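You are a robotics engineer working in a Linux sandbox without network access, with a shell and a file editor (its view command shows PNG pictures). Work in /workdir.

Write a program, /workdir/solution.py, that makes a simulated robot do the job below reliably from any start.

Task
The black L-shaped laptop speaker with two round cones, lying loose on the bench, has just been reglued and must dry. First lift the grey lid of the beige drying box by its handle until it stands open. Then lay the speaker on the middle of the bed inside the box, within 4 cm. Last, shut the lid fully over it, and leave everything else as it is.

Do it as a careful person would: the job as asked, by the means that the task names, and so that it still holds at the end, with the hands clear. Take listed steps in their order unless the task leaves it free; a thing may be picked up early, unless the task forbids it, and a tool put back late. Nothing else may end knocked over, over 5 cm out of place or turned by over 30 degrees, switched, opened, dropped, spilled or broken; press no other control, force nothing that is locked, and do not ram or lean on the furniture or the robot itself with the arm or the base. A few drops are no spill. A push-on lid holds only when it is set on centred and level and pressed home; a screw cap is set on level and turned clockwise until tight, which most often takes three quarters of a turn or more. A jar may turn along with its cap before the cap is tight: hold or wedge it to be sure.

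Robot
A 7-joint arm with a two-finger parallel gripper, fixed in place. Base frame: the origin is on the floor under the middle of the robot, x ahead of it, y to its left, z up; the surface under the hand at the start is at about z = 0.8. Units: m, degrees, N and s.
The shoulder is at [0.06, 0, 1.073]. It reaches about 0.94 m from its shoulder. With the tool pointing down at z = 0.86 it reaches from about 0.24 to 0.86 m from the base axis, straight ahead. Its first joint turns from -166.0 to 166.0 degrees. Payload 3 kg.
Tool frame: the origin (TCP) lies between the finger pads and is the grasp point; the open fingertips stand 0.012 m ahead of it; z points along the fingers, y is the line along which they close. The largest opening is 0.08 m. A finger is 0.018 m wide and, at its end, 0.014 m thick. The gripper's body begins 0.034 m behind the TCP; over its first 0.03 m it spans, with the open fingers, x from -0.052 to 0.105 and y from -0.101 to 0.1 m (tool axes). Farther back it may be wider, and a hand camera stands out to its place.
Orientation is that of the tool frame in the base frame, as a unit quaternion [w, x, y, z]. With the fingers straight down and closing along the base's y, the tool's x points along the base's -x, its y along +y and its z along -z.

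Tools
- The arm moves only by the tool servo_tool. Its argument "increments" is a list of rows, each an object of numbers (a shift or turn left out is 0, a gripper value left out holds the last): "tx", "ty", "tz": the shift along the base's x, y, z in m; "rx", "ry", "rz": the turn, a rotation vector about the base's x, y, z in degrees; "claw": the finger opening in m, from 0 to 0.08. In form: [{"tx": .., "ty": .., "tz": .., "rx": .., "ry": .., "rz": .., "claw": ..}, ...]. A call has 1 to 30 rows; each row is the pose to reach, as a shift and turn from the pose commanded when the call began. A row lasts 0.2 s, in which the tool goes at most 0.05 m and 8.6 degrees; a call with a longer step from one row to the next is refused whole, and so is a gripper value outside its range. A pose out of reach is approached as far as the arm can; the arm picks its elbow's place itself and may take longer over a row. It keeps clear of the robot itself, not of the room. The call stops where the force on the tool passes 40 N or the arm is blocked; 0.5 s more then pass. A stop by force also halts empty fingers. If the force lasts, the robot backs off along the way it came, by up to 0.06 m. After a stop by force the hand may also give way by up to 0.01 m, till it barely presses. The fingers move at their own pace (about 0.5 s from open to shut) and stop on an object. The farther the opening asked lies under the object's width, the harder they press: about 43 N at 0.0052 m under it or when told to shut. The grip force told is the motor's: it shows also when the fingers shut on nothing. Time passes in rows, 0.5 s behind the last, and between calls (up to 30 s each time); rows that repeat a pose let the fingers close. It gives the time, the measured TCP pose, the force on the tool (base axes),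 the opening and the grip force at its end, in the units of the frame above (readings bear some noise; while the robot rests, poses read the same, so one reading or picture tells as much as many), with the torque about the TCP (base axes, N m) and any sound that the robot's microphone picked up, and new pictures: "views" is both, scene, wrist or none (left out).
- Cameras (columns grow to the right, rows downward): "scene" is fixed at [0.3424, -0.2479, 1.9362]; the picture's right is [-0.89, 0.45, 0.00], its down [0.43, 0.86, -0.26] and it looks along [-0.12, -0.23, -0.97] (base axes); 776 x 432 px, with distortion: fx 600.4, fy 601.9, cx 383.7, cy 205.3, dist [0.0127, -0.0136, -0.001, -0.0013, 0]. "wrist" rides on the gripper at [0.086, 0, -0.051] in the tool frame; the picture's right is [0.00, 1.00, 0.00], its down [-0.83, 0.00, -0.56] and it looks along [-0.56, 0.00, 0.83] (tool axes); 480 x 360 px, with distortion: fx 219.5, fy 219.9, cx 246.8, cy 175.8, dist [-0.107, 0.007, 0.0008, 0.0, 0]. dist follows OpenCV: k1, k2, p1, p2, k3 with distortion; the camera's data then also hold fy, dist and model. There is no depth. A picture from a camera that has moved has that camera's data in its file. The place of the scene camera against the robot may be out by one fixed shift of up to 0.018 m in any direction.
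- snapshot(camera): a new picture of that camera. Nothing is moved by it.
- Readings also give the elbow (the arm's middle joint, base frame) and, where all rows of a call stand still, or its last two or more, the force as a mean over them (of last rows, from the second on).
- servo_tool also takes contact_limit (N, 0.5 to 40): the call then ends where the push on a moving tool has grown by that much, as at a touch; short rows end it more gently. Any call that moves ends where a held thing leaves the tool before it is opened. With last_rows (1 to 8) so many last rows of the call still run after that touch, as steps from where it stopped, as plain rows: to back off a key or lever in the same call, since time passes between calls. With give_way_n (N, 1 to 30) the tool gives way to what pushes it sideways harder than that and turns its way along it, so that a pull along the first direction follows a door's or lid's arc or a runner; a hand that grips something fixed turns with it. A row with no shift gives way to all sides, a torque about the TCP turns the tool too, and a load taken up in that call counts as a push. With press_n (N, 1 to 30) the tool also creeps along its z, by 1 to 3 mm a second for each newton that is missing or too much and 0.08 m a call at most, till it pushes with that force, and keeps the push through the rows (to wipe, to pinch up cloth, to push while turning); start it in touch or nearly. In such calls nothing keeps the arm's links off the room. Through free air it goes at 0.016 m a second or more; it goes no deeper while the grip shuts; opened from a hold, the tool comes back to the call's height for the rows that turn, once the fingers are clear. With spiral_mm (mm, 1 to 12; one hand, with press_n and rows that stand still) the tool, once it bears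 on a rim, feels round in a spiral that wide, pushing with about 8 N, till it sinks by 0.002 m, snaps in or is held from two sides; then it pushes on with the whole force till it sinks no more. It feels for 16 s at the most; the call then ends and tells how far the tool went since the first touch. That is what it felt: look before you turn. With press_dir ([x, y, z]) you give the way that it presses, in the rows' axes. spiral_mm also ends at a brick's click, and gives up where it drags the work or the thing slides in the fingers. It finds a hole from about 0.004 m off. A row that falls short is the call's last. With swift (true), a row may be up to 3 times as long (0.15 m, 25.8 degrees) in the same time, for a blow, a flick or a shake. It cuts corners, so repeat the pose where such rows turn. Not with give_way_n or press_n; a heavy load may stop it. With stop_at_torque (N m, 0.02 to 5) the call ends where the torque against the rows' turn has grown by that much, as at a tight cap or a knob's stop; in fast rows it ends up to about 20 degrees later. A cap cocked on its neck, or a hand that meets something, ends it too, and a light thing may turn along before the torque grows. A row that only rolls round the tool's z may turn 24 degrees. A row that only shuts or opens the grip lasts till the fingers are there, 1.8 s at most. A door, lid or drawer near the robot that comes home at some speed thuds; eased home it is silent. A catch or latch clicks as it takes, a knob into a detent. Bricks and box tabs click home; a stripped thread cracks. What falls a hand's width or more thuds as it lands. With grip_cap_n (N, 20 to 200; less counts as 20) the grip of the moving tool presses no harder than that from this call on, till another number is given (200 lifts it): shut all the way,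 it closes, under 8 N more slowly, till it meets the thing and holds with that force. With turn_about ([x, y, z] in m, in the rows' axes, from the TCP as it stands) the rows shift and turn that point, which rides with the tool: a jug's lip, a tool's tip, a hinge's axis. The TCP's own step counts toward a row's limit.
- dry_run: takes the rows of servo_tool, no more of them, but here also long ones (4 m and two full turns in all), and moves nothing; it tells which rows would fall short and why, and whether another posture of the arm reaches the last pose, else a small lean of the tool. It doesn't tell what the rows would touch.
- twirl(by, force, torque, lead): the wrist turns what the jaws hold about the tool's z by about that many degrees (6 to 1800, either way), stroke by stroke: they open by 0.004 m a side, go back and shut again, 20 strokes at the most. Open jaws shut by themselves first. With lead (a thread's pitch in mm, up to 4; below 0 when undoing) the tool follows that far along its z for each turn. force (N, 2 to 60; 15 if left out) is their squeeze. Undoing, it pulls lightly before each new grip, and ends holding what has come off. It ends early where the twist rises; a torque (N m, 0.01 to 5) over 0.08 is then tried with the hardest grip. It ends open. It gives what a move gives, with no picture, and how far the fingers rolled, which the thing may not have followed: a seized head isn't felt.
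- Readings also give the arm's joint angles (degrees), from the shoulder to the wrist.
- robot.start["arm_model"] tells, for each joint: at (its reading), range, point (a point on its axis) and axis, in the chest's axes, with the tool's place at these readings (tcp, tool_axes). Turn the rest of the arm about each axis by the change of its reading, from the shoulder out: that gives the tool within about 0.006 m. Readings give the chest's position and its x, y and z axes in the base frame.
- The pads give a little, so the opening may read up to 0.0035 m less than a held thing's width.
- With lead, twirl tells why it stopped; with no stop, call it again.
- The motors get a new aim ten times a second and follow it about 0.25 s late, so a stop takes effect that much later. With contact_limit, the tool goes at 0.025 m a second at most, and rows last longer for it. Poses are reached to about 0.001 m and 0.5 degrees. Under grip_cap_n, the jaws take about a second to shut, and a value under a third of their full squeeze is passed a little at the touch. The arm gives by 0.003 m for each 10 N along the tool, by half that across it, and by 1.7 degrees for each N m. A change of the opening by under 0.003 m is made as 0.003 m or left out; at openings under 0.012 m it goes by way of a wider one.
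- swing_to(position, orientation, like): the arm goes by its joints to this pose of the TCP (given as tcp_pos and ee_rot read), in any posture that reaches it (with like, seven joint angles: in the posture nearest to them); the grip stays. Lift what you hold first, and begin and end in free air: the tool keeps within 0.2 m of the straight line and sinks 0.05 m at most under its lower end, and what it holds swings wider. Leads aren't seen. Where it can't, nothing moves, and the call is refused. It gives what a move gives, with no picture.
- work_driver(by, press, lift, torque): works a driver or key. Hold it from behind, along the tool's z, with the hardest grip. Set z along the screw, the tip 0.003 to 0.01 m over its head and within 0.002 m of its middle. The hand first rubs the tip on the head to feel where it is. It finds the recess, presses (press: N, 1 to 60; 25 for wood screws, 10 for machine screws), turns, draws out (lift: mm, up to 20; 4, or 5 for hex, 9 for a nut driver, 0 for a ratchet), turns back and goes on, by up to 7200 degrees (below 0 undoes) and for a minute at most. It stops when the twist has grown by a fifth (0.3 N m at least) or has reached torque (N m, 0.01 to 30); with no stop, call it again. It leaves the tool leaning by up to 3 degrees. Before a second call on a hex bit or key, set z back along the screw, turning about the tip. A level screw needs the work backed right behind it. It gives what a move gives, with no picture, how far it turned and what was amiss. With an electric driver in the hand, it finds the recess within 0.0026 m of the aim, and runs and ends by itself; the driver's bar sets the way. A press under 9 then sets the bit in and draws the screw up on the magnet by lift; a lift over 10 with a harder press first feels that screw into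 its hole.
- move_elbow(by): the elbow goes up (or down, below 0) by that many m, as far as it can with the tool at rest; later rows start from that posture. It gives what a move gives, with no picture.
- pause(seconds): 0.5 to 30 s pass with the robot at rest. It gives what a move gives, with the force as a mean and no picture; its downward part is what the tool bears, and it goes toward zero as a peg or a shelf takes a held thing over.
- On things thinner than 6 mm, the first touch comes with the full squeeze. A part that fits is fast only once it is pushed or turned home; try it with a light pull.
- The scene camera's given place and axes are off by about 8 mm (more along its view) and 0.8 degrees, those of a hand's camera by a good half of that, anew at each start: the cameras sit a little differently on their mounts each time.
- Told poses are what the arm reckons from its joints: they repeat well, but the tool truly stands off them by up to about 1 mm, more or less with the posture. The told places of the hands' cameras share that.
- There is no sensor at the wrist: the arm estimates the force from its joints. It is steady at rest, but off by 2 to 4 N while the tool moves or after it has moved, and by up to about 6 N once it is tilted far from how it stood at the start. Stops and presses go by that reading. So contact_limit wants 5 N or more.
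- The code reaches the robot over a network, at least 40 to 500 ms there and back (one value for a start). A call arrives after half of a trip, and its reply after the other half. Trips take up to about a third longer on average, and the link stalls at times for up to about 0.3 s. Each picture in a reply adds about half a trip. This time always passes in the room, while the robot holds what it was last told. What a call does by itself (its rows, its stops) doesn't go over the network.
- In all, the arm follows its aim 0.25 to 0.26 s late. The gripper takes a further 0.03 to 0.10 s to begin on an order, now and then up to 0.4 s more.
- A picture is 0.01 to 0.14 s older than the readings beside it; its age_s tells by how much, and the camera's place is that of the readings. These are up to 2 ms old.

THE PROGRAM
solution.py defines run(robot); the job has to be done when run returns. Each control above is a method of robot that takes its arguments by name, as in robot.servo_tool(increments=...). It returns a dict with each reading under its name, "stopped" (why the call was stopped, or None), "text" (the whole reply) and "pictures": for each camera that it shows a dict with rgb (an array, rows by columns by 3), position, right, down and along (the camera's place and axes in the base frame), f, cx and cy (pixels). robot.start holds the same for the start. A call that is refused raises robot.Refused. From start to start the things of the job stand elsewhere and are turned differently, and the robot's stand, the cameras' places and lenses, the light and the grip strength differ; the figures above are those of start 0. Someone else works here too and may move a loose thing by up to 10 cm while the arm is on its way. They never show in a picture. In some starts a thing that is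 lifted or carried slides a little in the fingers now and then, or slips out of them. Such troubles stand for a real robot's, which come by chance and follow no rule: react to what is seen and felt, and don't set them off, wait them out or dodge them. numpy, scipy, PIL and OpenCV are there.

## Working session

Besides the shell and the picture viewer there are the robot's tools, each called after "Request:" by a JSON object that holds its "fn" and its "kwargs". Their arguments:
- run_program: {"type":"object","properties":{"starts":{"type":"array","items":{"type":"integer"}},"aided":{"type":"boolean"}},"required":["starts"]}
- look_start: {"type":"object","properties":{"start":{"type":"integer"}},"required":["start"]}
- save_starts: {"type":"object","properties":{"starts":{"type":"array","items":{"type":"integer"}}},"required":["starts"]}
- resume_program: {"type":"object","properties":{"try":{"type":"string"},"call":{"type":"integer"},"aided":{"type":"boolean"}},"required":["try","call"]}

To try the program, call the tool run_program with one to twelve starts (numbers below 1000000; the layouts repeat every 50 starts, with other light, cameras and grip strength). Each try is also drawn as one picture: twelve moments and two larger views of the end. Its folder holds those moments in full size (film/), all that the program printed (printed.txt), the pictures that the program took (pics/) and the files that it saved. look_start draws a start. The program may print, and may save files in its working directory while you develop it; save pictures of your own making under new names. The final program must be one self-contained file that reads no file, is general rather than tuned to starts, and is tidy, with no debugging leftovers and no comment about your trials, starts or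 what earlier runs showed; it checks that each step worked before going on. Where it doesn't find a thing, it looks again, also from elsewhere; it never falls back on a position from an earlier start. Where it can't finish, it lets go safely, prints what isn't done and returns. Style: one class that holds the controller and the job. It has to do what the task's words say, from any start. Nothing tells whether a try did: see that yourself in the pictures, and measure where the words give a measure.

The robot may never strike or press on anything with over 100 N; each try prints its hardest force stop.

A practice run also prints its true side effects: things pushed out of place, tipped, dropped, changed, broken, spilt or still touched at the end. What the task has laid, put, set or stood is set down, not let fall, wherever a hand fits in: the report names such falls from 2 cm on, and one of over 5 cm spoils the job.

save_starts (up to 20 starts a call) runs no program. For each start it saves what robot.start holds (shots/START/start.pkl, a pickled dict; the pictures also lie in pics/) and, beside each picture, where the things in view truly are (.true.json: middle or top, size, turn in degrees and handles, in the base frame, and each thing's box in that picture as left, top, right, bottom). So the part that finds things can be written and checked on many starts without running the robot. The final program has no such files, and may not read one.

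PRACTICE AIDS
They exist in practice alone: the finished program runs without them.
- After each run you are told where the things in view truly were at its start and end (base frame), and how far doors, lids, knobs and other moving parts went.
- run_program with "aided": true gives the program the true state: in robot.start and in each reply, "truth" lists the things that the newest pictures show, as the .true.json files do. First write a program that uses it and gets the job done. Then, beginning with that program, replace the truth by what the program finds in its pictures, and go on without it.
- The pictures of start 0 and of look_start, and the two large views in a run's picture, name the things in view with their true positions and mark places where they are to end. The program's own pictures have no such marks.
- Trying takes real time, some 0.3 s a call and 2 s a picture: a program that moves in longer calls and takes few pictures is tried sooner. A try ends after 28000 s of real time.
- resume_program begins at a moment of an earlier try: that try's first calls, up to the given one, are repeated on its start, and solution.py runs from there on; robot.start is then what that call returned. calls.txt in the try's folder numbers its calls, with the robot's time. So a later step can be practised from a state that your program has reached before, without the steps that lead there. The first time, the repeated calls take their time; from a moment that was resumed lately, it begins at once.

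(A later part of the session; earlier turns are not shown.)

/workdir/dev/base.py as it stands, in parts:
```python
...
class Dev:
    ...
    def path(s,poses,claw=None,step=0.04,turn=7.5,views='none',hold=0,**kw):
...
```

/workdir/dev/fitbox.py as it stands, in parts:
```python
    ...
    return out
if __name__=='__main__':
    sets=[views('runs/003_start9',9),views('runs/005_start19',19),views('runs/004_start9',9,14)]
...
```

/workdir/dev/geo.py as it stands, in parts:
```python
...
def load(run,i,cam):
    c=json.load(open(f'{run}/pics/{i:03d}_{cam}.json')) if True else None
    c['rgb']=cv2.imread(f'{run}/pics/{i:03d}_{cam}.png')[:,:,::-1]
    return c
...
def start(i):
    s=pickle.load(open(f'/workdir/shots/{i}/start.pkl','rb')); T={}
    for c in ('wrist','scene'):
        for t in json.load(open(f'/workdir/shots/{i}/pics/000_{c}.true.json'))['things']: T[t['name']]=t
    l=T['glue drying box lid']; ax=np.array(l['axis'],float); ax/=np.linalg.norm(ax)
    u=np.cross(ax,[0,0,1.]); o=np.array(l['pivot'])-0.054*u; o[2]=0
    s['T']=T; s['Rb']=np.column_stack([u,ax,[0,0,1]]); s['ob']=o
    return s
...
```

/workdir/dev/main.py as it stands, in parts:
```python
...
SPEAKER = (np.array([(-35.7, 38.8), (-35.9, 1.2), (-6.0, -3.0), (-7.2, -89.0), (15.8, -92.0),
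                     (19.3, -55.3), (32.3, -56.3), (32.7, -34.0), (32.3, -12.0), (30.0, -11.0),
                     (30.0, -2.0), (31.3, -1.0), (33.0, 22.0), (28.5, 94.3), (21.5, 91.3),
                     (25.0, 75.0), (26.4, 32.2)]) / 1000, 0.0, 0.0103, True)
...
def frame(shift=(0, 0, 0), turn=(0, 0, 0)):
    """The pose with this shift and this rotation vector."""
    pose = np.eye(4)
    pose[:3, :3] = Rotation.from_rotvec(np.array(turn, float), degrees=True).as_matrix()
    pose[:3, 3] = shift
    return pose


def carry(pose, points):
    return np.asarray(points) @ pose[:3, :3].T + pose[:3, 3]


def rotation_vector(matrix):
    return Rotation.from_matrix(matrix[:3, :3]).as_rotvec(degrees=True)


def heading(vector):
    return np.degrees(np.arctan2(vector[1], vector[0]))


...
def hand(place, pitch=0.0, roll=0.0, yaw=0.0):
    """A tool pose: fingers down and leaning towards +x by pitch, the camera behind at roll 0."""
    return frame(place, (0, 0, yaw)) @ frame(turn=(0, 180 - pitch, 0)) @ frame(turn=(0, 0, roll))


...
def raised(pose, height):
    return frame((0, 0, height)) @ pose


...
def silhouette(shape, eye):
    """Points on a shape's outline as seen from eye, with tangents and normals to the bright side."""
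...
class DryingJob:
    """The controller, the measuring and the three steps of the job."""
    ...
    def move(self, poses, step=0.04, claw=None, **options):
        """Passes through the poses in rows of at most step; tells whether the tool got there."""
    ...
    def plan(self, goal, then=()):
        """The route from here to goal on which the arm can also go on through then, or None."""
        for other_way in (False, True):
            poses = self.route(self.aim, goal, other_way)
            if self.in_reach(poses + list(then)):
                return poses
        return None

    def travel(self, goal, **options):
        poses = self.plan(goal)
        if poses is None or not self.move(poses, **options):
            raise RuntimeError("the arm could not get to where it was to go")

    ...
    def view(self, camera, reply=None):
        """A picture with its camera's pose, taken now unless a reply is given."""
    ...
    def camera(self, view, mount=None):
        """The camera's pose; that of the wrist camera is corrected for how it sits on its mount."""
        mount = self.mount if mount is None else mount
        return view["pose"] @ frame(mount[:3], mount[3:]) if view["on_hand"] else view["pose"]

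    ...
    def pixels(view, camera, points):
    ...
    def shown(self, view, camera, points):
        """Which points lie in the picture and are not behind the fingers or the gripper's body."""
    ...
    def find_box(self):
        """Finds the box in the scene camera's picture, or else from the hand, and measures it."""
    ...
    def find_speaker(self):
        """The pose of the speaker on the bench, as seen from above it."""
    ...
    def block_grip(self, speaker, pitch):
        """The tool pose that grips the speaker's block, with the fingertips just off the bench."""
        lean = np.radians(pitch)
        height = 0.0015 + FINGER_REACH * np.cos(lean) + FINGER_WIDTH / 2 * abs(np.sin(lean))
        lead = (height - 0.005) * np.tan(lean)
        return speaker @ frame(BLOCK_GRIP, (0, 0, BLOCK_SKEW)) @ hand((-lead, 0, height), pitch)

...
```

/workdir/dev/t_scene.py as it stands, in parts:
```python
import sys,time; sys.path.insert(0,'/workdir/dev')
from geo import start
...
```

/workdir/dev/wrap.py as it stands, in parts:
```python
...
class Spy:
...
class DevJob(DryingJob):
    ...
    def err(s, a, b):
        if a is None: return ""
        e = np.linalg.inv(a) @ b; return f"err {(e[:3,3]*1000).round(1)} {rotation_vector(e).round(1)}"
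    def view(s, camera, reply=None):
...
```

Request:
{"fn": "run_program", "kwargs": {"starts": [9], "aided": true}}

```text
start 9: the program ran to its end; ended at 171 s after 97 calls; force stops 0; side effects: none; picture: runs/007_start9/film.png
truly, at the start (base frame, m): glue drying box lid middle [0.878, 0.12, 0.866], turned to -0.0 degrees (shut 0.0, open 100.0); left-channel speaker middle [0.302, 0.243, 0.805], turned -83.0 degrees; glue drying box bed top [0.88, 0.12, 0.836], turned -90.0 degrees
truly, at the end (base frame, m): glue drying box lid middle [0.878, 0.12, 0.866], turned to -0.0 degrees (shut 0.0, open 100.0); glue drying box bed top [0.88, 0.12, 0.836], turned -90.0 degrees; bottom cover middle [0.601, 0.15, 0.802], turned -88.0 degrees; fault note middle [0.61, 0.27, 0.802], turned -82.0 degrees; screw tray middle [0.55, -0.155, 0.804], turned -90.0 degrees; right-hand laptop fan middle [0.37, -0.171, 0.804], turned -90.0 degrees; right-hand fan wheel middle [0.37, -0.17, 0.804], turned to -0.0 degrees (shut 0.0, open 360.0); index card middle [0.54, 0.415, 0.801], turned 0.0 degrees; rubber stamp middle [0.645, 0.385, 0.833], turned -90.0 degrees; star driver middle [0.775, -0.095, 0.872], turned -90.0 degrees; glue drying box power key middle [0.795, 0.223, 0.836], slid to -0.0 (shut 0.0, open 0.002); battery link middle [0.574, -0.189, 0.804], turned -82.0 degrees; five point driver middle [0.775, -0.131, 0.872], turned -90.0 degrees
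truly, parts that move: glue drying box lid turns from 0 (shut) to 100 (open) degrees: -0 at the start, -0 to 98 on the way, -0 at the end; right-hand fan wheel turns from 0 (shut) to 360 (open) degrees: -0 at the start, -0 to -0 on the way, -0 at the end; glue drying box power key slides from 0 (shut) to 2 (open) mm: -0 at the start, -0 to -0 on the way, -0 at the end; desk lamp switch slides from 0 (shut) to 2 (open) mm: -0 at the start, -0 to -0 on the way, -0 at the end
#10 survey True coarse err [  5.  -10.1   0. ] [0. 0. 0.] fine err [-0.4  0.2 -0.1] [ 0.   0.  -0.1] mount [ 0.0047 -0.0024 -0.0032 -0.6423 -0.1037  0.912 ]
#13 t=25.1 lid True 0.3 true -0.0 err [-0.4  0.  -0.1] [ 0.   0.  -0.2]
#22 t=44.2 lid True 51.4 true 51.1 err [-0.3  0.  -0.1] [ 0.   0.  -0.2]
#29 t=60.2 lid True 88.1 true 89.4 err [-0.4 -0.  -0.1] [ 0.   0.  -0.2]
#35 t=70.2 lid True 95.8 true 97.9 err [-0.3 -0.  -0.1] [ 0.   0.  -0.2]
#38 speaker share 0.99 at [0.3014 0.2415 0.8011] err [-0.8 -1.4  1.4] [0.5 7.4 0.1]
#41 speaker share 0.75 at [0.3025 0.2424 0.7994] err [ 0.4 -0.7 -0.3] [ 0.1 -0.8  0.2]
close 0.7480314960629921
#44 speaker share 0.65 at [0.3058 0.2429 0.798 ] err [ 3.7 -0.6 -1.7] [-0.8 -1.7 -2.3]
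at 0.654320987654321
grip 0.0374 41.0
#49 speaker share 0.73 at [0.481  0.1255 0.8348] err [-1.9  2.6  4.1] [ 2.4 -3.3  5.9]
in hand 0.7258064516129032 [-0.0019  0.0049  0.0048] [ 2.3081 -3.2266  4.8405] 0.0374
#52 speaker share 0.50 at [0.6893 0.1245 0.8318] err [-2.6  2.6  1.1] [0.3 2.3 6. ]
in hand 0.5 [-0.0027  0.0048  0.0024] [0.346  2.1244 5.0213] 0.0374
#55 speaker share 0.71 at [0.6896 0.1221 0.8774] err [-2.4  0.2  0.7] [0.7 2.  0.7]
in hand 0.7096774193548387 [-0.0032  0.0016  0.0016] [ 0.725   1.7599 -0.2098] 0.0374
#58 speaker share 0.47 at [0.8807 0.1233 0.8804] err [-1.3  1.4  3.7] [ 0.6 -3.   3.2]
in hand 0.46774193548387094 [-0.0017  0.0029  0.0046] [ 0.7068 -3.19    2.1833] 0.0374
#65 speaker share 0.64 at [0.889  0.1228 0.8334] err [ 7.   0.6 -2.3] [-2.7  5.2 -4.8]
in box 0.635036496350365 [0.0094 0.0029 0.0334]
#68 speaker share 0.59 at [0.8805 0.111  0.8478] err [ -1.9 -10.9  12.1] [10.5 -0.9  2.6]
in box 0.5912408759124088 [ 0.0009 -0.009   0.0478]
#71 t=119.4 lid True 95.7 true 98.0 err [-0.3  0.3 -0.1] [ 0.   0.  -0.2]
   #73 servo_tool t=124.1 stopped=None F=[1.9, 1.4, 8.2] p=[0.9188, 0.1203, 0.9474] q=[-0.9, 55.2, 7.4, 69.1, -64.9, 7.1, -28.0]
#78 t=135.1 lid True 5.2 true 41.9 err [-0.2 -0.  -0.1] [ 0.   0.  -0.2]
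#86 t=147.9 lid True 45.7 true 45.3 err [-0.1  0.4 -0.1] [ 0.   0.  -0.2]
#95 t=166.1 lid True 0.2 true -0.0 err [-0.3  0.2 -0.1] [ 0.   0.  -0.1]
END t 170.4 calls 97
```

View /workdir/runs/007_start9/film.png

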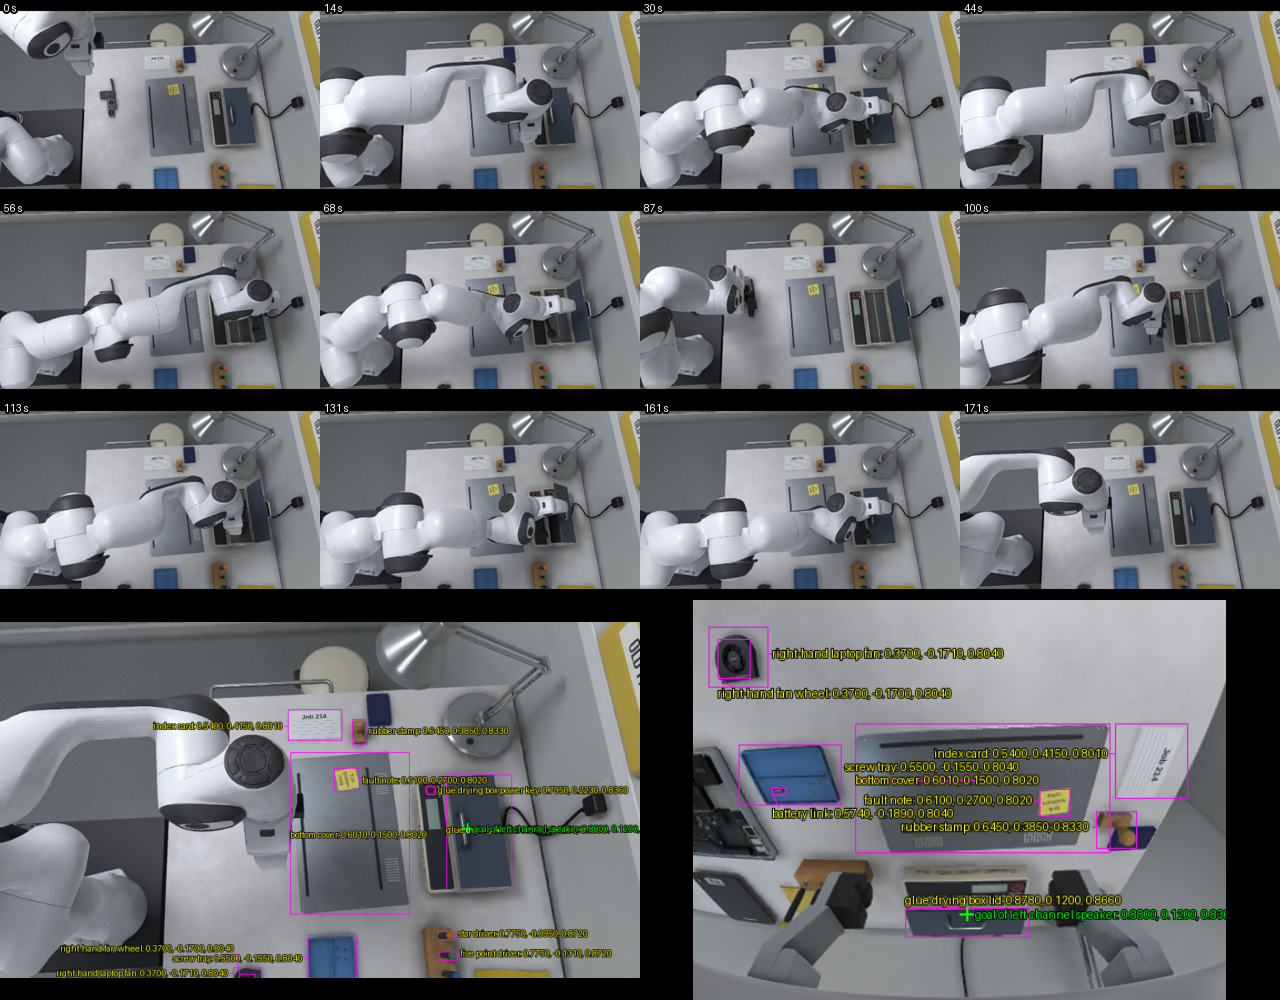

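```bash
cd /workdir && ls runs/007_start9 runs/007_start9/pics | head -80; cat runs/007_start9/calls.txt | cut -c1-150 | head -100; sed -n 300,332p dev/main.py
```

```text
runs/007_start9:
calls.txt
film
film.png
pics
printed.txt
solution.py
views.pkl

runs/007_start9/pics:
000_scene.json
000_scene.png
000_wrist.json
000_wrist.png
005_wrist.json
005_wrist.png
008_wrist.json
008_wrist.png
011_wrist.json
011_wrist.png
013_wrist.json
013_wrist.png
017_wrist.json
017_wrist.png
029_wrist.json
029_wrist.png
038_wrist.json
038_wrist.png
046_wrist.json
046_wrist.png
050_wrist.json
050_wrist.png
054_wrist.json
054_wrist.png
058_wrist.json
058_wrist.png
064_wrist.json
064_wrist.png
067_wrist.json
067_wrist.png
071_wrist.json
071_wrist.png
074_wrist.json
074_wrist.png
078_wrist.json
078_wrist.png
083_wrist.json
083_wrist.png
086_wrist.json
086_wrist.png
090_wrist.json
090_wrist.png
098_wrist.json
098_wrist.png
108_wrist.json
108_wrist.png
118_wrist.json
118_wrist.png
1 8.5 s dry_run
2 11.1 s servo_tool
3 13.3 s servo_tool
4 13.7 s snapshot
5 16.6 s servo_tool
6 17.0 s snapshot
7 19.4 s servo_tool
8 19.7 s snapshot
9 22.6 s servo_tool
10 22.9 s snapshot
11 23.7 s dry_run
12 25.1 s servo_tool
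13 25.5 s snapshot
14 27.6 s servo_tool
15 30.3 s servo_tool
16 32.3 s servo_tool
17 38.8 s servo_tool
18 40.2 s servo_tool
19 42.2 s servo_tool
20 42.6 s dry_run
21 44.2 s servo_tool
22 44.5 s snapshot
23 46.5 s servo_tool
24 49.3 s servo_tool
25 55.9 s servo_tool
26 58.0 s servo_tool
27 58.3 s dry_run
28 60.2 s servo_tool
29 60.5 s snapshot
30 62.8 s servo_tool
31 66.4 s servo_tool
32 68.0 s servo_tool
33 68.4 s dry_run
34 70.2 s servo_tool
35 70.5 s snapshot
36 74.2 s dry_run
37 77.9 s servo_tool
38 78.2 s snapshot
39 80.3 s dry_run
40 82.7 s servo_tool
41 83.0 s snapshot
42 84.7 s servo_tool
43 86.7 s servo_tool
44 87.1 s snapshot
45 88.9 s servo_tool
46 90.7 s servo_tool
47 91.1 s dry_run
48 94.1 s servo_tool
49 94.4 s snapshot
50 95.0 s dry_run
51 97.8 s servo_tool
52 98.1 s snapshot
53 98.7 s dry_run
54 100.1 s servo_tool
55 100.5 s snapshot
56 101.0 s dry_run
57 103.6 s servo_tool
58 104.0 s snapshot
59 106.9 s servo_tool
60 108.3 s servo_tool
61 108.6 s snapshot
62 110.6 s servo_tool
63 111.0 s dry_run
64 112.6 s servo_tool
65 112.9 s snapshot
66 113.5 s dry_run
67 116.9 s servo_tool
68 117.2 s snapshot
69 117.8 s dry_run
70 119.4 s servo_tool
71 119.7 s snapshot
72 122.2 s servo_tool
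73 124.1 s servo_tool
74 130.7 s servo_tool
75 132.7 s servo_tool
76 133.0 s dry_run
77 135.1 s servo_tool
78 135.4 s snapshot
79 137.4 s servo_tool
80 140.0 s servo_tool
81 142.2 s servo_tool
82 143.8 s servo_tool
83 145.9 s servo_tool
84 146.2 s dry_run
85 147.9 s servo_tool
86 148.2 s snapshot
87 150.1 s servo_tool
88 152.7 s servo_tool
89 154.6 s servo_tool
90 160.6 s servo_tool
91 162.1 s servo_tool
92 164.1 s servo_tool
93 164.4 s dry_run
94 166.1 s servo_tool
95 166.4 s snapshot
96 167.0 s dry_run
97 170.4 s servo_tool
        for yaw in yaws:
            total = 0
            for image, (_, polygons) in zip(images, template):
                colours, mask = self.paint(polygons, yaw, cell)
                count = mask.sum()
                colours = (colours - (colours * mask[..., None]).sum((0, 1)) / count) * mask[..., None]
                product = sum(cv2.filter2D(image[..., k], -1, colours[..., k]) for k in range(3))
                variance = cv2.filter2D((image ** 2).sum(axis=2), -1, mask)
                variance -= (cv2.filter2D(image, -1, mask) ** 2).sum(axis=2) / count
                total += product / np.sqrt((np.maximum(variance, 0) + 150 * count) * (colours ** 2).sum())
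            sums.append(total / len(template))
        scores, turns = np.max(sums, axis=0), np.argmax(sums, axis=0)
        places, apart = [], int(0.06 / cell)
        for _ in range(3):
            i, j = np.unravel_index(scores.argmax(), scores.shape)
            place = (centre[0] - half + i * cell, centre[1] - half + j * cell, level)
            places.append((float(scores[i, j]), frame(place, (0, 0, yaws[turns[i, j]]))))
            scores[max(i - apart, 0):i + apart, max(j - apart, 0):j + apart] = -1
        return places

    def edges(self, view, camera, shape, pose, width):
        """Seeks a shape's outline within width pixels of where the pose puts it.

        Gives the outline's points that are in sight, their places and normals in the picture,
        how far along each normal the strongest edge lies, and that edge's strength.
        """
        points, tangents, normals = silhouette(shape, carry(np.linalg.inv(pose), camera[:3, 3]))
        keep = self.shown(view, camera, carry(pose, points))
        points, tangents, normals = points[keep], tangents[keep], normals[keep]
        spots, ahead, bright = (self.pixels(view, camera, carry(pose, points + 1e-4 * way))
                                for way in (0, tangents, normals))
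        along = (ahead - spots) / np.linalg.norm(ahead - spots, axis=1, keepdims=True)
        across = along[:, ::-1] * (-1, 1)
```

```bash
cd /workdir && cat > dev/off.py <<'E'
import sys,pickle,glob; sys.path.insert(0,'/workdir/dev')
from main import *
np.set_printoptions(precision=4,suppress=True,linewidth=200)
class R: pass
def job():
    r=R(); r.start=pickle.load(open('/workdir/shots/9/start.pkl','rb')); return DryingJob(r)
def views(n):
    d=glob.glob(f'/workdir/runs/{int(n):03d}_*')[0]
    vs=pickle.load(open(d+'/views.pkl','rb'))
    for v in vs: v['rgb']=v['rgb'].astype(np.float32); v['grey']=v['rgb'].mean(2)
    return vs
def tb(v):
    t=v['truth'].get("glue drying box lid")
    if not t: return None
    ax=np.array(t["axis"],float); ax/=np.linalg.norm(ax); u=np.cross(ax,[0,0,1.]); o=np.array(t["pivot"])-0.054*u; o[2]=0.8
    return frame(o,(0,0,heading(u)))
def ts(v):
    t=v['truth'].get("left-channel speaker")
    return t and frame(np.array(t["centre"])-(0,0,0.0053),(0,0,t["yaw"]+90))
def err(a,b):
    e=np.linalg.inv(a)@b; return f"{(e[:3,3]*1000).round(1)} {rotation_vector(e).round(1)}"
def draw(j,v,parts=(),sc=1.0,gain=1.0,label=None):
    im=np.clip(255*(v['rgb'][:,:,::-1]/255)**(1/gain),0,255).astype(np.uint8)
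    im=cv2.resize(im,None,fx=sc,fy=sc,interpolation=cv2.INTER_CUBIC)
    cam=j.camera(v)
    for k,(shape,pose) in enumerate(parts):
        p,_,_=silhouette(shape,carry(np.linalg.inv(pose),cam[:3,3])); P=carry(pose,p)
        for s,ok in zip(j.pixels(v,cam,P),j.shown(v,cam,P)):
            if ok: cv2.circle(im,tuple(int(x) for x in np.round(((s+.5)*sc-.5)*16)),12,[(0,0,255),(0,255,0),(255,0,0),(0,255,255)][k%4],-1,cv2.LINE_AA,4)
    cv2.putText(im,str(v['n']) if label is None else label,(5,20),0,0.7,(0,255,255),2)
    return im
def sheet(ims,cols,name='/workdir/view/a.png'):
    h=max(i.shape[0] for i in ims); w=max(i.shape[1] for i in ims)
    ims=[cv2.copyMakeBorder(i,0,h-i.shape[0],0,w-i.shape[1],0) for i in ims]
    while len(ims)%cols: ims.append(ims[0]*0)
    cv2.imwrite(name,np.vstack([np.hstack(ims[k:k+cols]) for k in range(0,len(ims),cols)]))
if __name__=='__main__':
    j=job(); vs=views(sys.argv[1]); ns=list(map(int,sys.argv[2:]))
    sel=[v for v in vs if v['on_hand'] and (not ns or v['n'] in ns)]
    sheet([draw(j,v,(),1.0 if len(sel)<=12 else 0.7) for v in sel],(3 if len(sel)<=9 else 4) if len(sel)<=12 else 5)
E
python dev/off.py 7 22 29 35 38 41 44 49 52 55 58 61 65
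```

```text
(no output)
```

View /workdir/view/a.png

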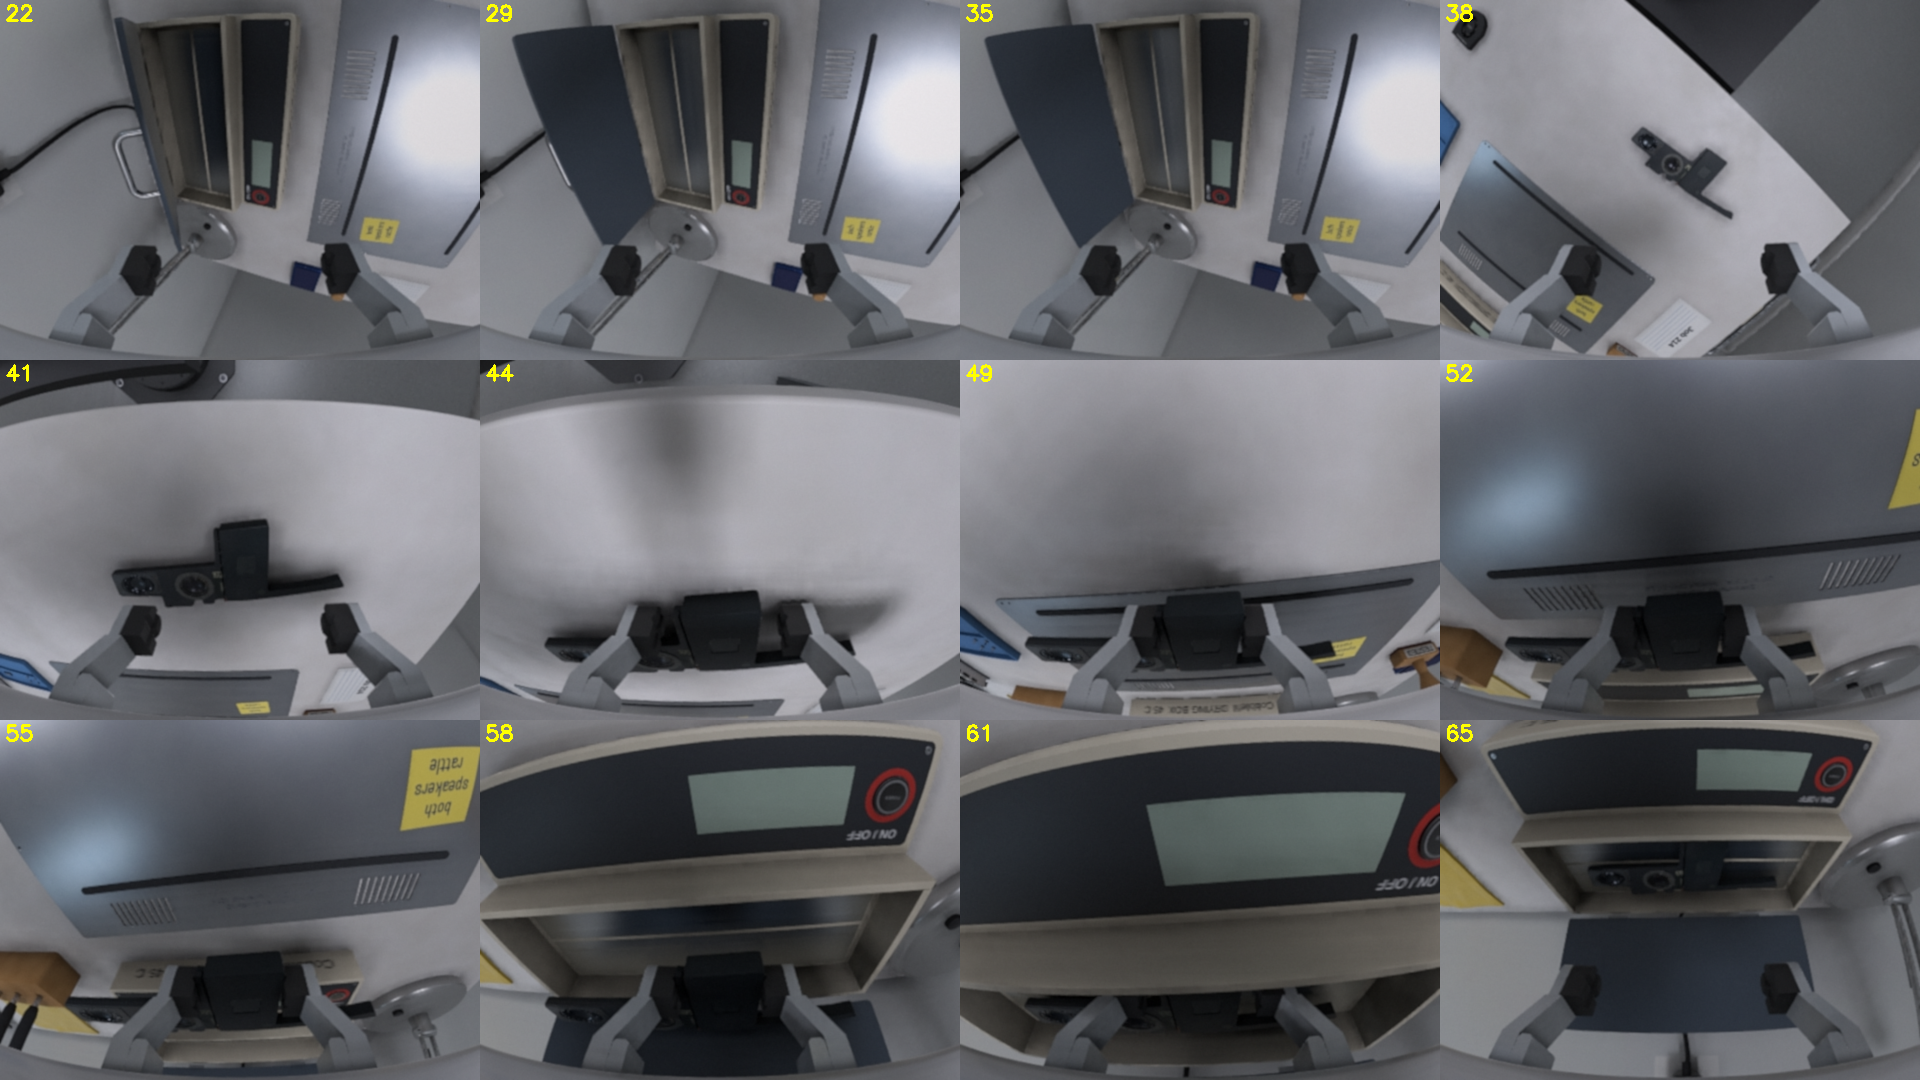

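```bash
cd /workdir && cat > /tmp/a.py <<'E'
import sys; sys.path.insert(0,'/workdir/dev')
from off import *
j=job(); vs={v['n']:v for v in views(7)}; j.mount=vs[41]['mount']
S=ts(vs[38]); print(S)
a=draw(j,vs[41],[(SPEAKER,S)],5,2.2)[140*5:270*5,90*5:370*5]
b=draw(j,vs[44],[(SPEAKER,S)],4,2.2)[210*4:340*4,50*4:400*4]
sheet([a,b],1)
E
python /tmp/a.py; cat dev/fitspk.py
```

```text
[[ 0.9925 -0.1219  0.      0.302 ]
 [ 0.1219  0.9925  0.      0.243 ]
 [ 0.      0.      1.      0.7997]
 [ 0.      0.      0.      1.    ]]
import sys; sys.path.insert(0,'/workdir/dev')
from fitbox import *
log=pickle.load(open('runs/005_start19/log.pkl','rb'))
V=[o['pictures']['wrist'] for o in log if 'wrist' in o.get('pictures',{})][1:6]
s=start(19); he=np.load('dev/he.npy')[1]
sp=s['T']['left-channel speaker']; t=np.radians(sp['yaw'])
f={'Rb':np.array([[np.cos(t+np.pi/2),-np.sin(t+np.pi/2),0],[np.sin(t+np.pi/2),np.cos(t+np.pi/2),0],[0,0,1]]),'ob':np.array(sp['centre'])*[1,1,0]}
C=[corrected(inbox(f,c),he) for c in V]
for c in C: c['g']=c['rgb'].astype(np.float32).mean(2)
# outline, mm: (u, v, top height of the edge that starts here)
poly=np.array([(-37,39,10),(-37,1,9),(-8.5,-2.5,7),(-8.5,-92,7),(17,-94,7),(20,-57,7),(35,-57,7),(35,-34,7),(30,-30,7),(33.5,-22,7),(33.5,-14,7),(30,-12,7),(30,-3,9),(32.5,-2,10),(34,24,10),(30,94,10),(22,90,10),(25,75,10),(25,34,10)],float)/1000
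def model(poly,c):
    E=[]
    for k in range(len(poly)):
        a=poly[k];b=poly[(k+1)%len(poly)]; d=b[:2]-a[:2]; L=np.linalg.norm(d)
        o=np.array([d[1],-d[0],0])/L*SG
        z=.8 if (c['position'][:2]-a[:2])@o[:2]>0 else .8+a[2]
        P,T=seg((*a[:2],z),(*b[:2],z),NS[k],0.15); E.append((P,T,np.tile(o,(NS[k],1))))
    return [np.vstack(x) for x in zip(*E)]
SG=np.sign(np.sum(poly[:,0]*np.roll(poly[:,1],-1)-poly[:,1]*np.roll(poly[:,0],-1)))
NS=[max(2,int(np.linalg.norm(poly[k,:2]-poly[(k+1)%len(poly),:2])/0.003)) for k in range(len(poly))]
x0=poly.ravel().copy(); x=x0.copy()
for w in (6,4,3,2,2):
    obs=[(c,*measure(c,*model(x.reshape(-1,3),c),w)) for c in C]
    def res(x): return np.r_[np.concatenate([np.sum((proj(c,model(x.reshape(-1,3),c)[0])-q)*n,1)[ok] for c,q,n,ok in obs]),(x-x0)/0.004]
    sol=least_squares(res,x,loss='cauchy',f_scale=max(0.4,w/6),x_scale=0.001,max_nfev=12); x=sol.x; print(w,np.median(np.abs(sol.fun)))
poly=x.reshape(-1,3); print((poly*1000).round(1).tolist())
ims=[]
for c in C[1:]:
    im=np.ascontiguousarray(np.clip((ortho(c,0.808,-0.055,0.055,-0.112,0.112,0.00024)[:,:,::-1]/255.)**0.6*280,0,255).astype(np.uint8))
    P=model(poly,c)[0]; p=c['position']; P=p+(P-p)*((0.808-p[2])/(P[:,2]-p[2]))[:,None]
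    for q in P: cv2.circle(im,(int(round((0.112-q[1])/0.00024)),int(round((0.055-q[0])/0.00024))),2,(0,0,255),-1)
    ims.append(im)
cv2.imwrite('view/a.png',np.vstack([np.hstack(ims[:2]),np.hstack(ims[2:])]))
```

View /workdir/view/a.png

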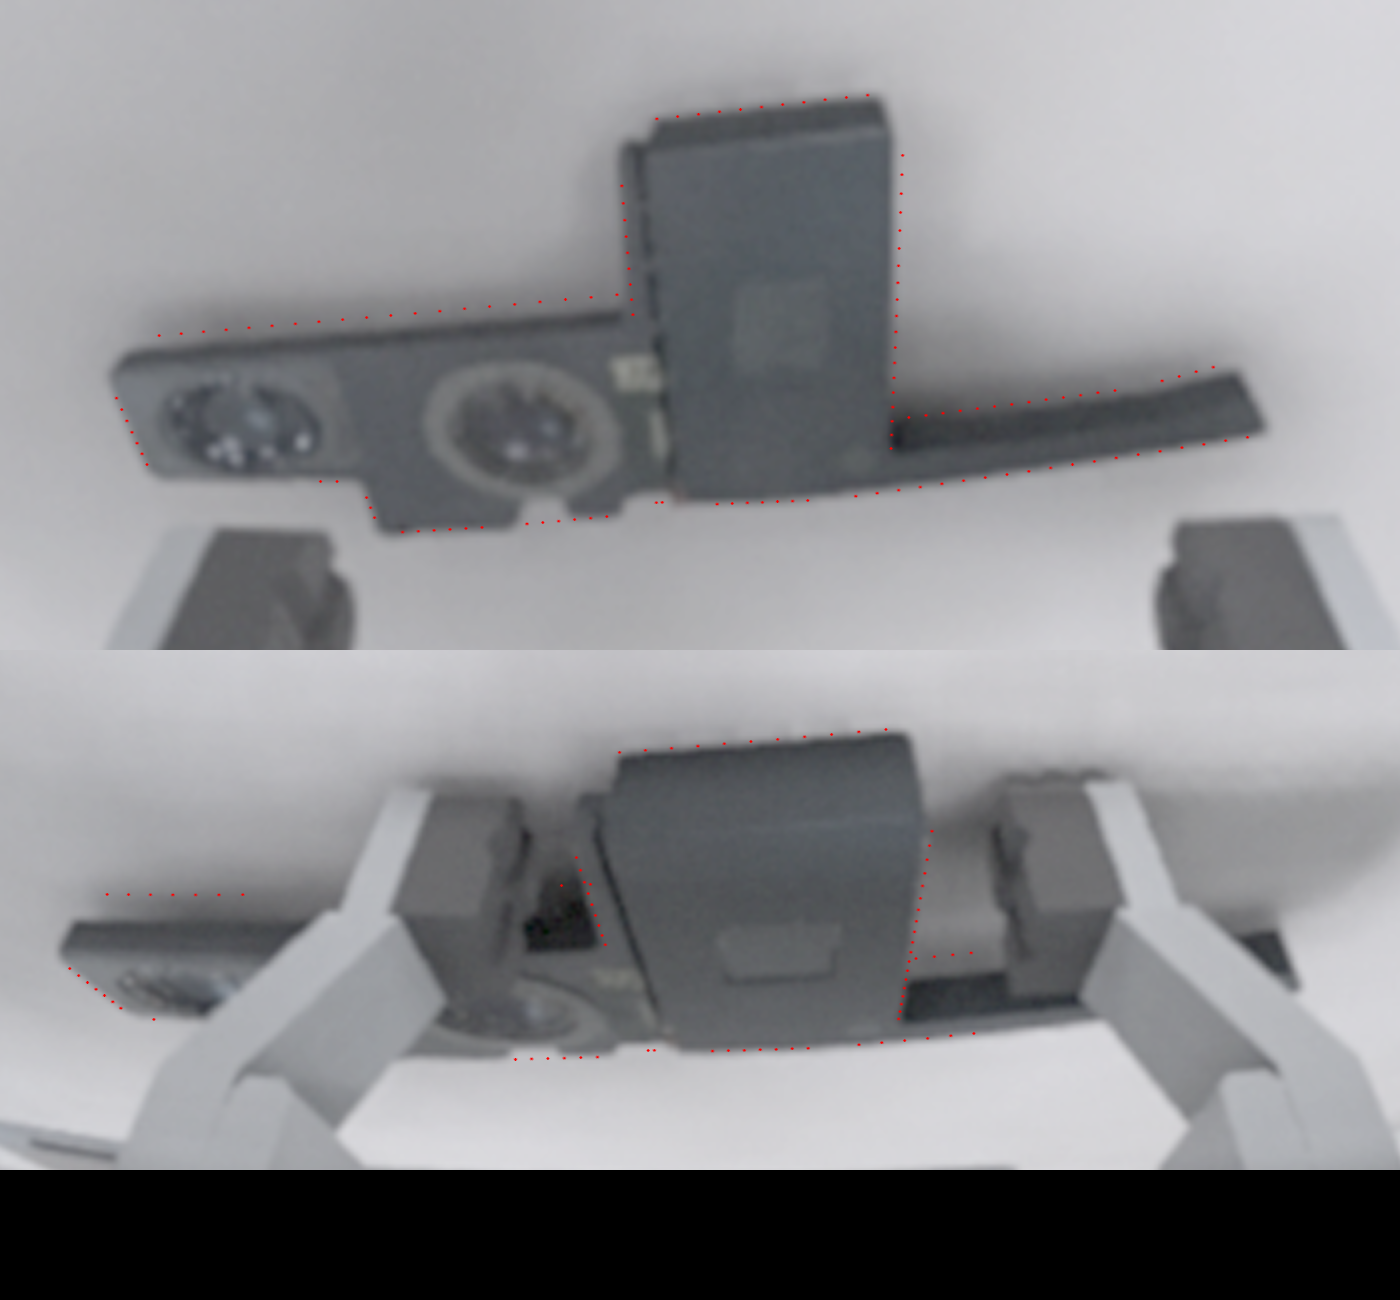

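```bash
cd /workdir && cat > dev/e5.py <<'E'

def run(robot):
    job = DevJob(Spy(robot))
    try:
        job.find_box()
        job.travel(job.box @ hand((-0.42, 0, 0.2)))
        sp = job.find_speaker()
        job.travel(raised(job.block_grip(sp, 0), 0.10))
        for yaw, h, dx, dy in ((0,0.09,0,0),(0,0.05,0,0),(0,0.03,0.0,0.03),(0,0.03,0.0,-0.03),(40,0.05,0,0),(80,0.06,0,0),(80,0.03,0,0.03),(120,0.05,0,0),(-40,0.05,0,0),(-80,0.06,0,0),(-80,0.03,0,-0.03),(-120,0.05,0,0),(-170,0.05,0,0),(170,0.05,0,0)):
            goal = sp @ hand((dx, dy, h), 0, 0, yaw)
            job.move([raised(job.aim, 0.03)])
            p = job.plan(raised(goal, 0.03), [goal])
            if p is None: print("skip", yaw); continue
            job.move(p + [goal]); job.view("wrist")
    except Exception: traceback.print_exc(file=__import__("sys").stdout)
    finally: pickle.dump(job.views, open("views.pkl", "wb"))
E
cat dev/main.py dev/wrap.py dev/e5.py > solution.py
```

```text
(no output)
```

Request:
{"fn": "run_program", "kwargs": {"starts": [9,19], "aided": true}}

```text
start 9: the program ran to its end; ended at 94 s after 72 calls; force stops 0; side effects: none; picture: runs/008_start9/film.png
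truly, at the start (base frame, m): glue drying box lid middle [0.878, 0.12, 0.866], turned to -0.0 degrees (shut 0.0, open 100.0); left-channel speaker middle [0.302, 0.243, 0.805], turned -83.0 degrees; glue drying box bed top [0.88, 0.12, 0.836], turned -90.0 degrees
truly, at the end (base frame, m): glue drying box lid middle [0.878, 0.12, 0.866], turned to -0.0 degrees (shut 0.0, open 100.0); left-channel speaker middle [0.302, 0.243, 0.805], turned -83.0 degrees; glue drying box bed top [0.88, 0.12, 0.836], turned -90.0 degrees; index card middle [0.54, 0.415, 0.801], turned 0.0 degrees; fault note middle [0.61, 0.27, 0.802], turned -82.0 degrees; bottom cover middle [0.601, 0.15, 0.802], turned -88.0 degrees; rubber stamp middle [0.645, 0.385, 0.833], turned -90.0 degrees; right-hand laptop fan middle [0.37, -0.171, 0.804], turned -90.0 degrees; right-hand fan wheel middle [0.37, -0.17, 0.804], turned to -0.0 degrees (shut 0.0, open 360.0); ink pad middle [0.7, 0.445, 0.805], turned -90.0 degrees
truly, parts that move: glue drying box lid turns from 0 (shut) to 100 (open) degrees: -0 at the start, -0 to -0 on the way, -0 at the end; right-hand fan wheel turns from 0 (shut) to 360 (open) degrees: -0 at the start, -0 to -0 on the way, -0 at the end; glue drying box power key slides from 0 (shut) to 2 (open) mm: -0 at the start, -0 to -0 on the way, -0 at the end; desk lamp switch slides from 0 (shut) to 2 (open) mm: -0 at the start, -0 to -0 on the way, -0 at the end
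#10 survey True coarse err [  5.  -10.1   0. ] [0. 0. 0.] fine err [-0.4  0.3  0.1] [ 0.  0. -0.] mount [ 0.0048 -0.0023 -0.0033 -0.647  -0.0958  0.8793]
#15 speaker share 0.98 at [0.3011 0.2416 0.801 ] err [-1.  -1.3  1.3] [0.9 7.5 0.3]
skip -170
   #70 move short: err [ 1.7  3.7 28.9] [ 0.  -0.   0.1] q=[-27.7, -32.8, 78.2, 158.1, 52.6, 49.9, 117.2]
skip 170

start 19: the program ran to its end; ended at 77 s after 72 calls; force stops 0; side effects: none; picture: runs/008_start19/film.png
truly, at the start (base frame, m): glue drying box lid middle [0.878, 0.12, 0.866], turned to -0.0 degrees (shut 0.0, open 100.0); left-channel speaker middle [0.38, 0.201, 0.805], turned -85.0 degrees; glue drying box bed top [0.88, 0.12, 0.836], turned -90.0 degrees; bottom cover middle [0.601, 0.15, 0.802], turned -88.0 degrees; right-hand laptop fan middle [0.37, -0.171, 0.804], turned -90.0 degrees; right-hand fan wheel middle [0.37, -0.17, 0.804], turned to -0.0 degrees (shut 0.0, open 360.0); fault note middle [0.61, 0.27, 0.802], turned -82.0 degrees; screw tray middle [0.55, -0.155, 0.804], turned -90.0 degrees
truly, at the end (base frame, m): glue drying box lid middle [0.878, 0.12, 0.866], turned to -0.0 degrees (shut 0.0, open 100.0); left-channel speaker middle [0.38, 0.201, 0.805], turned -85.0 degrees; glue drying box bed top [0.88, 0.12, 0.836], turned -90.0 degrees; bottom cover middle [0.601, 0.15, 0.802], turned -88.0 degrees; fault note middle [0.61, 0.27, 0.802], turned -82.0 degrees; index card middle [0.54, 0.415, 0.801], turned 0.0 degrees; rubber stamp middle [0.645, 0.385, 0.833], turned -90.0 degrees; right-hand laptop fan middle [0.37, -0.171, 0.804], turned -90.0 degrees; right-hand fan wheel middle [0.37, -0.17, 0.804], turned to -0.0 degrees (shut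 0.0, open 360.0); screw tray middle [0.55, -0.155, 0.804], turned -90.0 degrees; ink pad middle [0.7, 0.445, 0.805], turned -90.0 degrees; glue drying box power key middle [0.795, 0.223, 0.836], slid to -0.0 (shut 0.0, open 0.002); battery link middle [0.574, -0.189, 0.804], turned -82.0 degrees
truly, parts that move: glue drying box lid turns from 0 (shut) to 100 (open) degrees: -0 at the start, -0 to -0 on the way, -0 at the end; right-hand fan wheel turns from 0 (shut) to 360 (open) degrees: -0 at the start, -0 to -0 on the way, -0 at the end; glue drying box power key slides from 0 (shut) to 2 (open) mm: -0 at the start, -0 to -0 on the way, -0 at the end; desk lamp switch slides from 0 (shut) to 2 (open) mm: -0 at the start, -0 to -0 on the way, -0 at the end
#10 survey True coarse err [-20.1  15.    0. ] [0. 0. 0.] fine err [-0.3 -0.1  1.4] [0.  0.  0.1] mount [-0.001  -0.0014  0.0056  0.1162  0.1877 -0.1114]
#15 speaker share 1.00 at [0.3804 0.2004 0.8017] err [ 0.3 -0.6  2. ] [-0.1  3.   0.2]
skip -170
skip 170
```

```bash
cd /workdir && python - <<'E'
import re
s=open('dev/off.py').read()
s=s.replace("""    d=glob.glob(f'/workdir/runs/{int(n):03d}_*')[0]
""","""    n=str(n); a,_,b=n.partition(':')
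    d=glob.glob(f'/workdir/runs/{int(a):03d}_start{b or "*"}')[0]
""")
open('dev/off.py','w').write(s)
E
cat > /tmp/a.py <<'E'
import sys; sys.path.insert(0,'/workdir/dev')
from off import *
j=job(); vs=[v for v in views('8:19') if v['n']>15]; j.mount=vs[-1]['mount']
S=ts(vs[0])
ims=[]
for v in vs:
    im=draw(j,v,[],2,2.2); c=j.pixels(v,j.camera(v),S[:3,3]); y=int(np.clip(c[1]*2-190,0,720-380)); x=int(np.clip(c[0]*2-320,0,960-640))
    ims.append(im[y:y+380,x:x+640])
sheet(ims,3)
E
python /tmp/a.py
```

```text
(no output)
```

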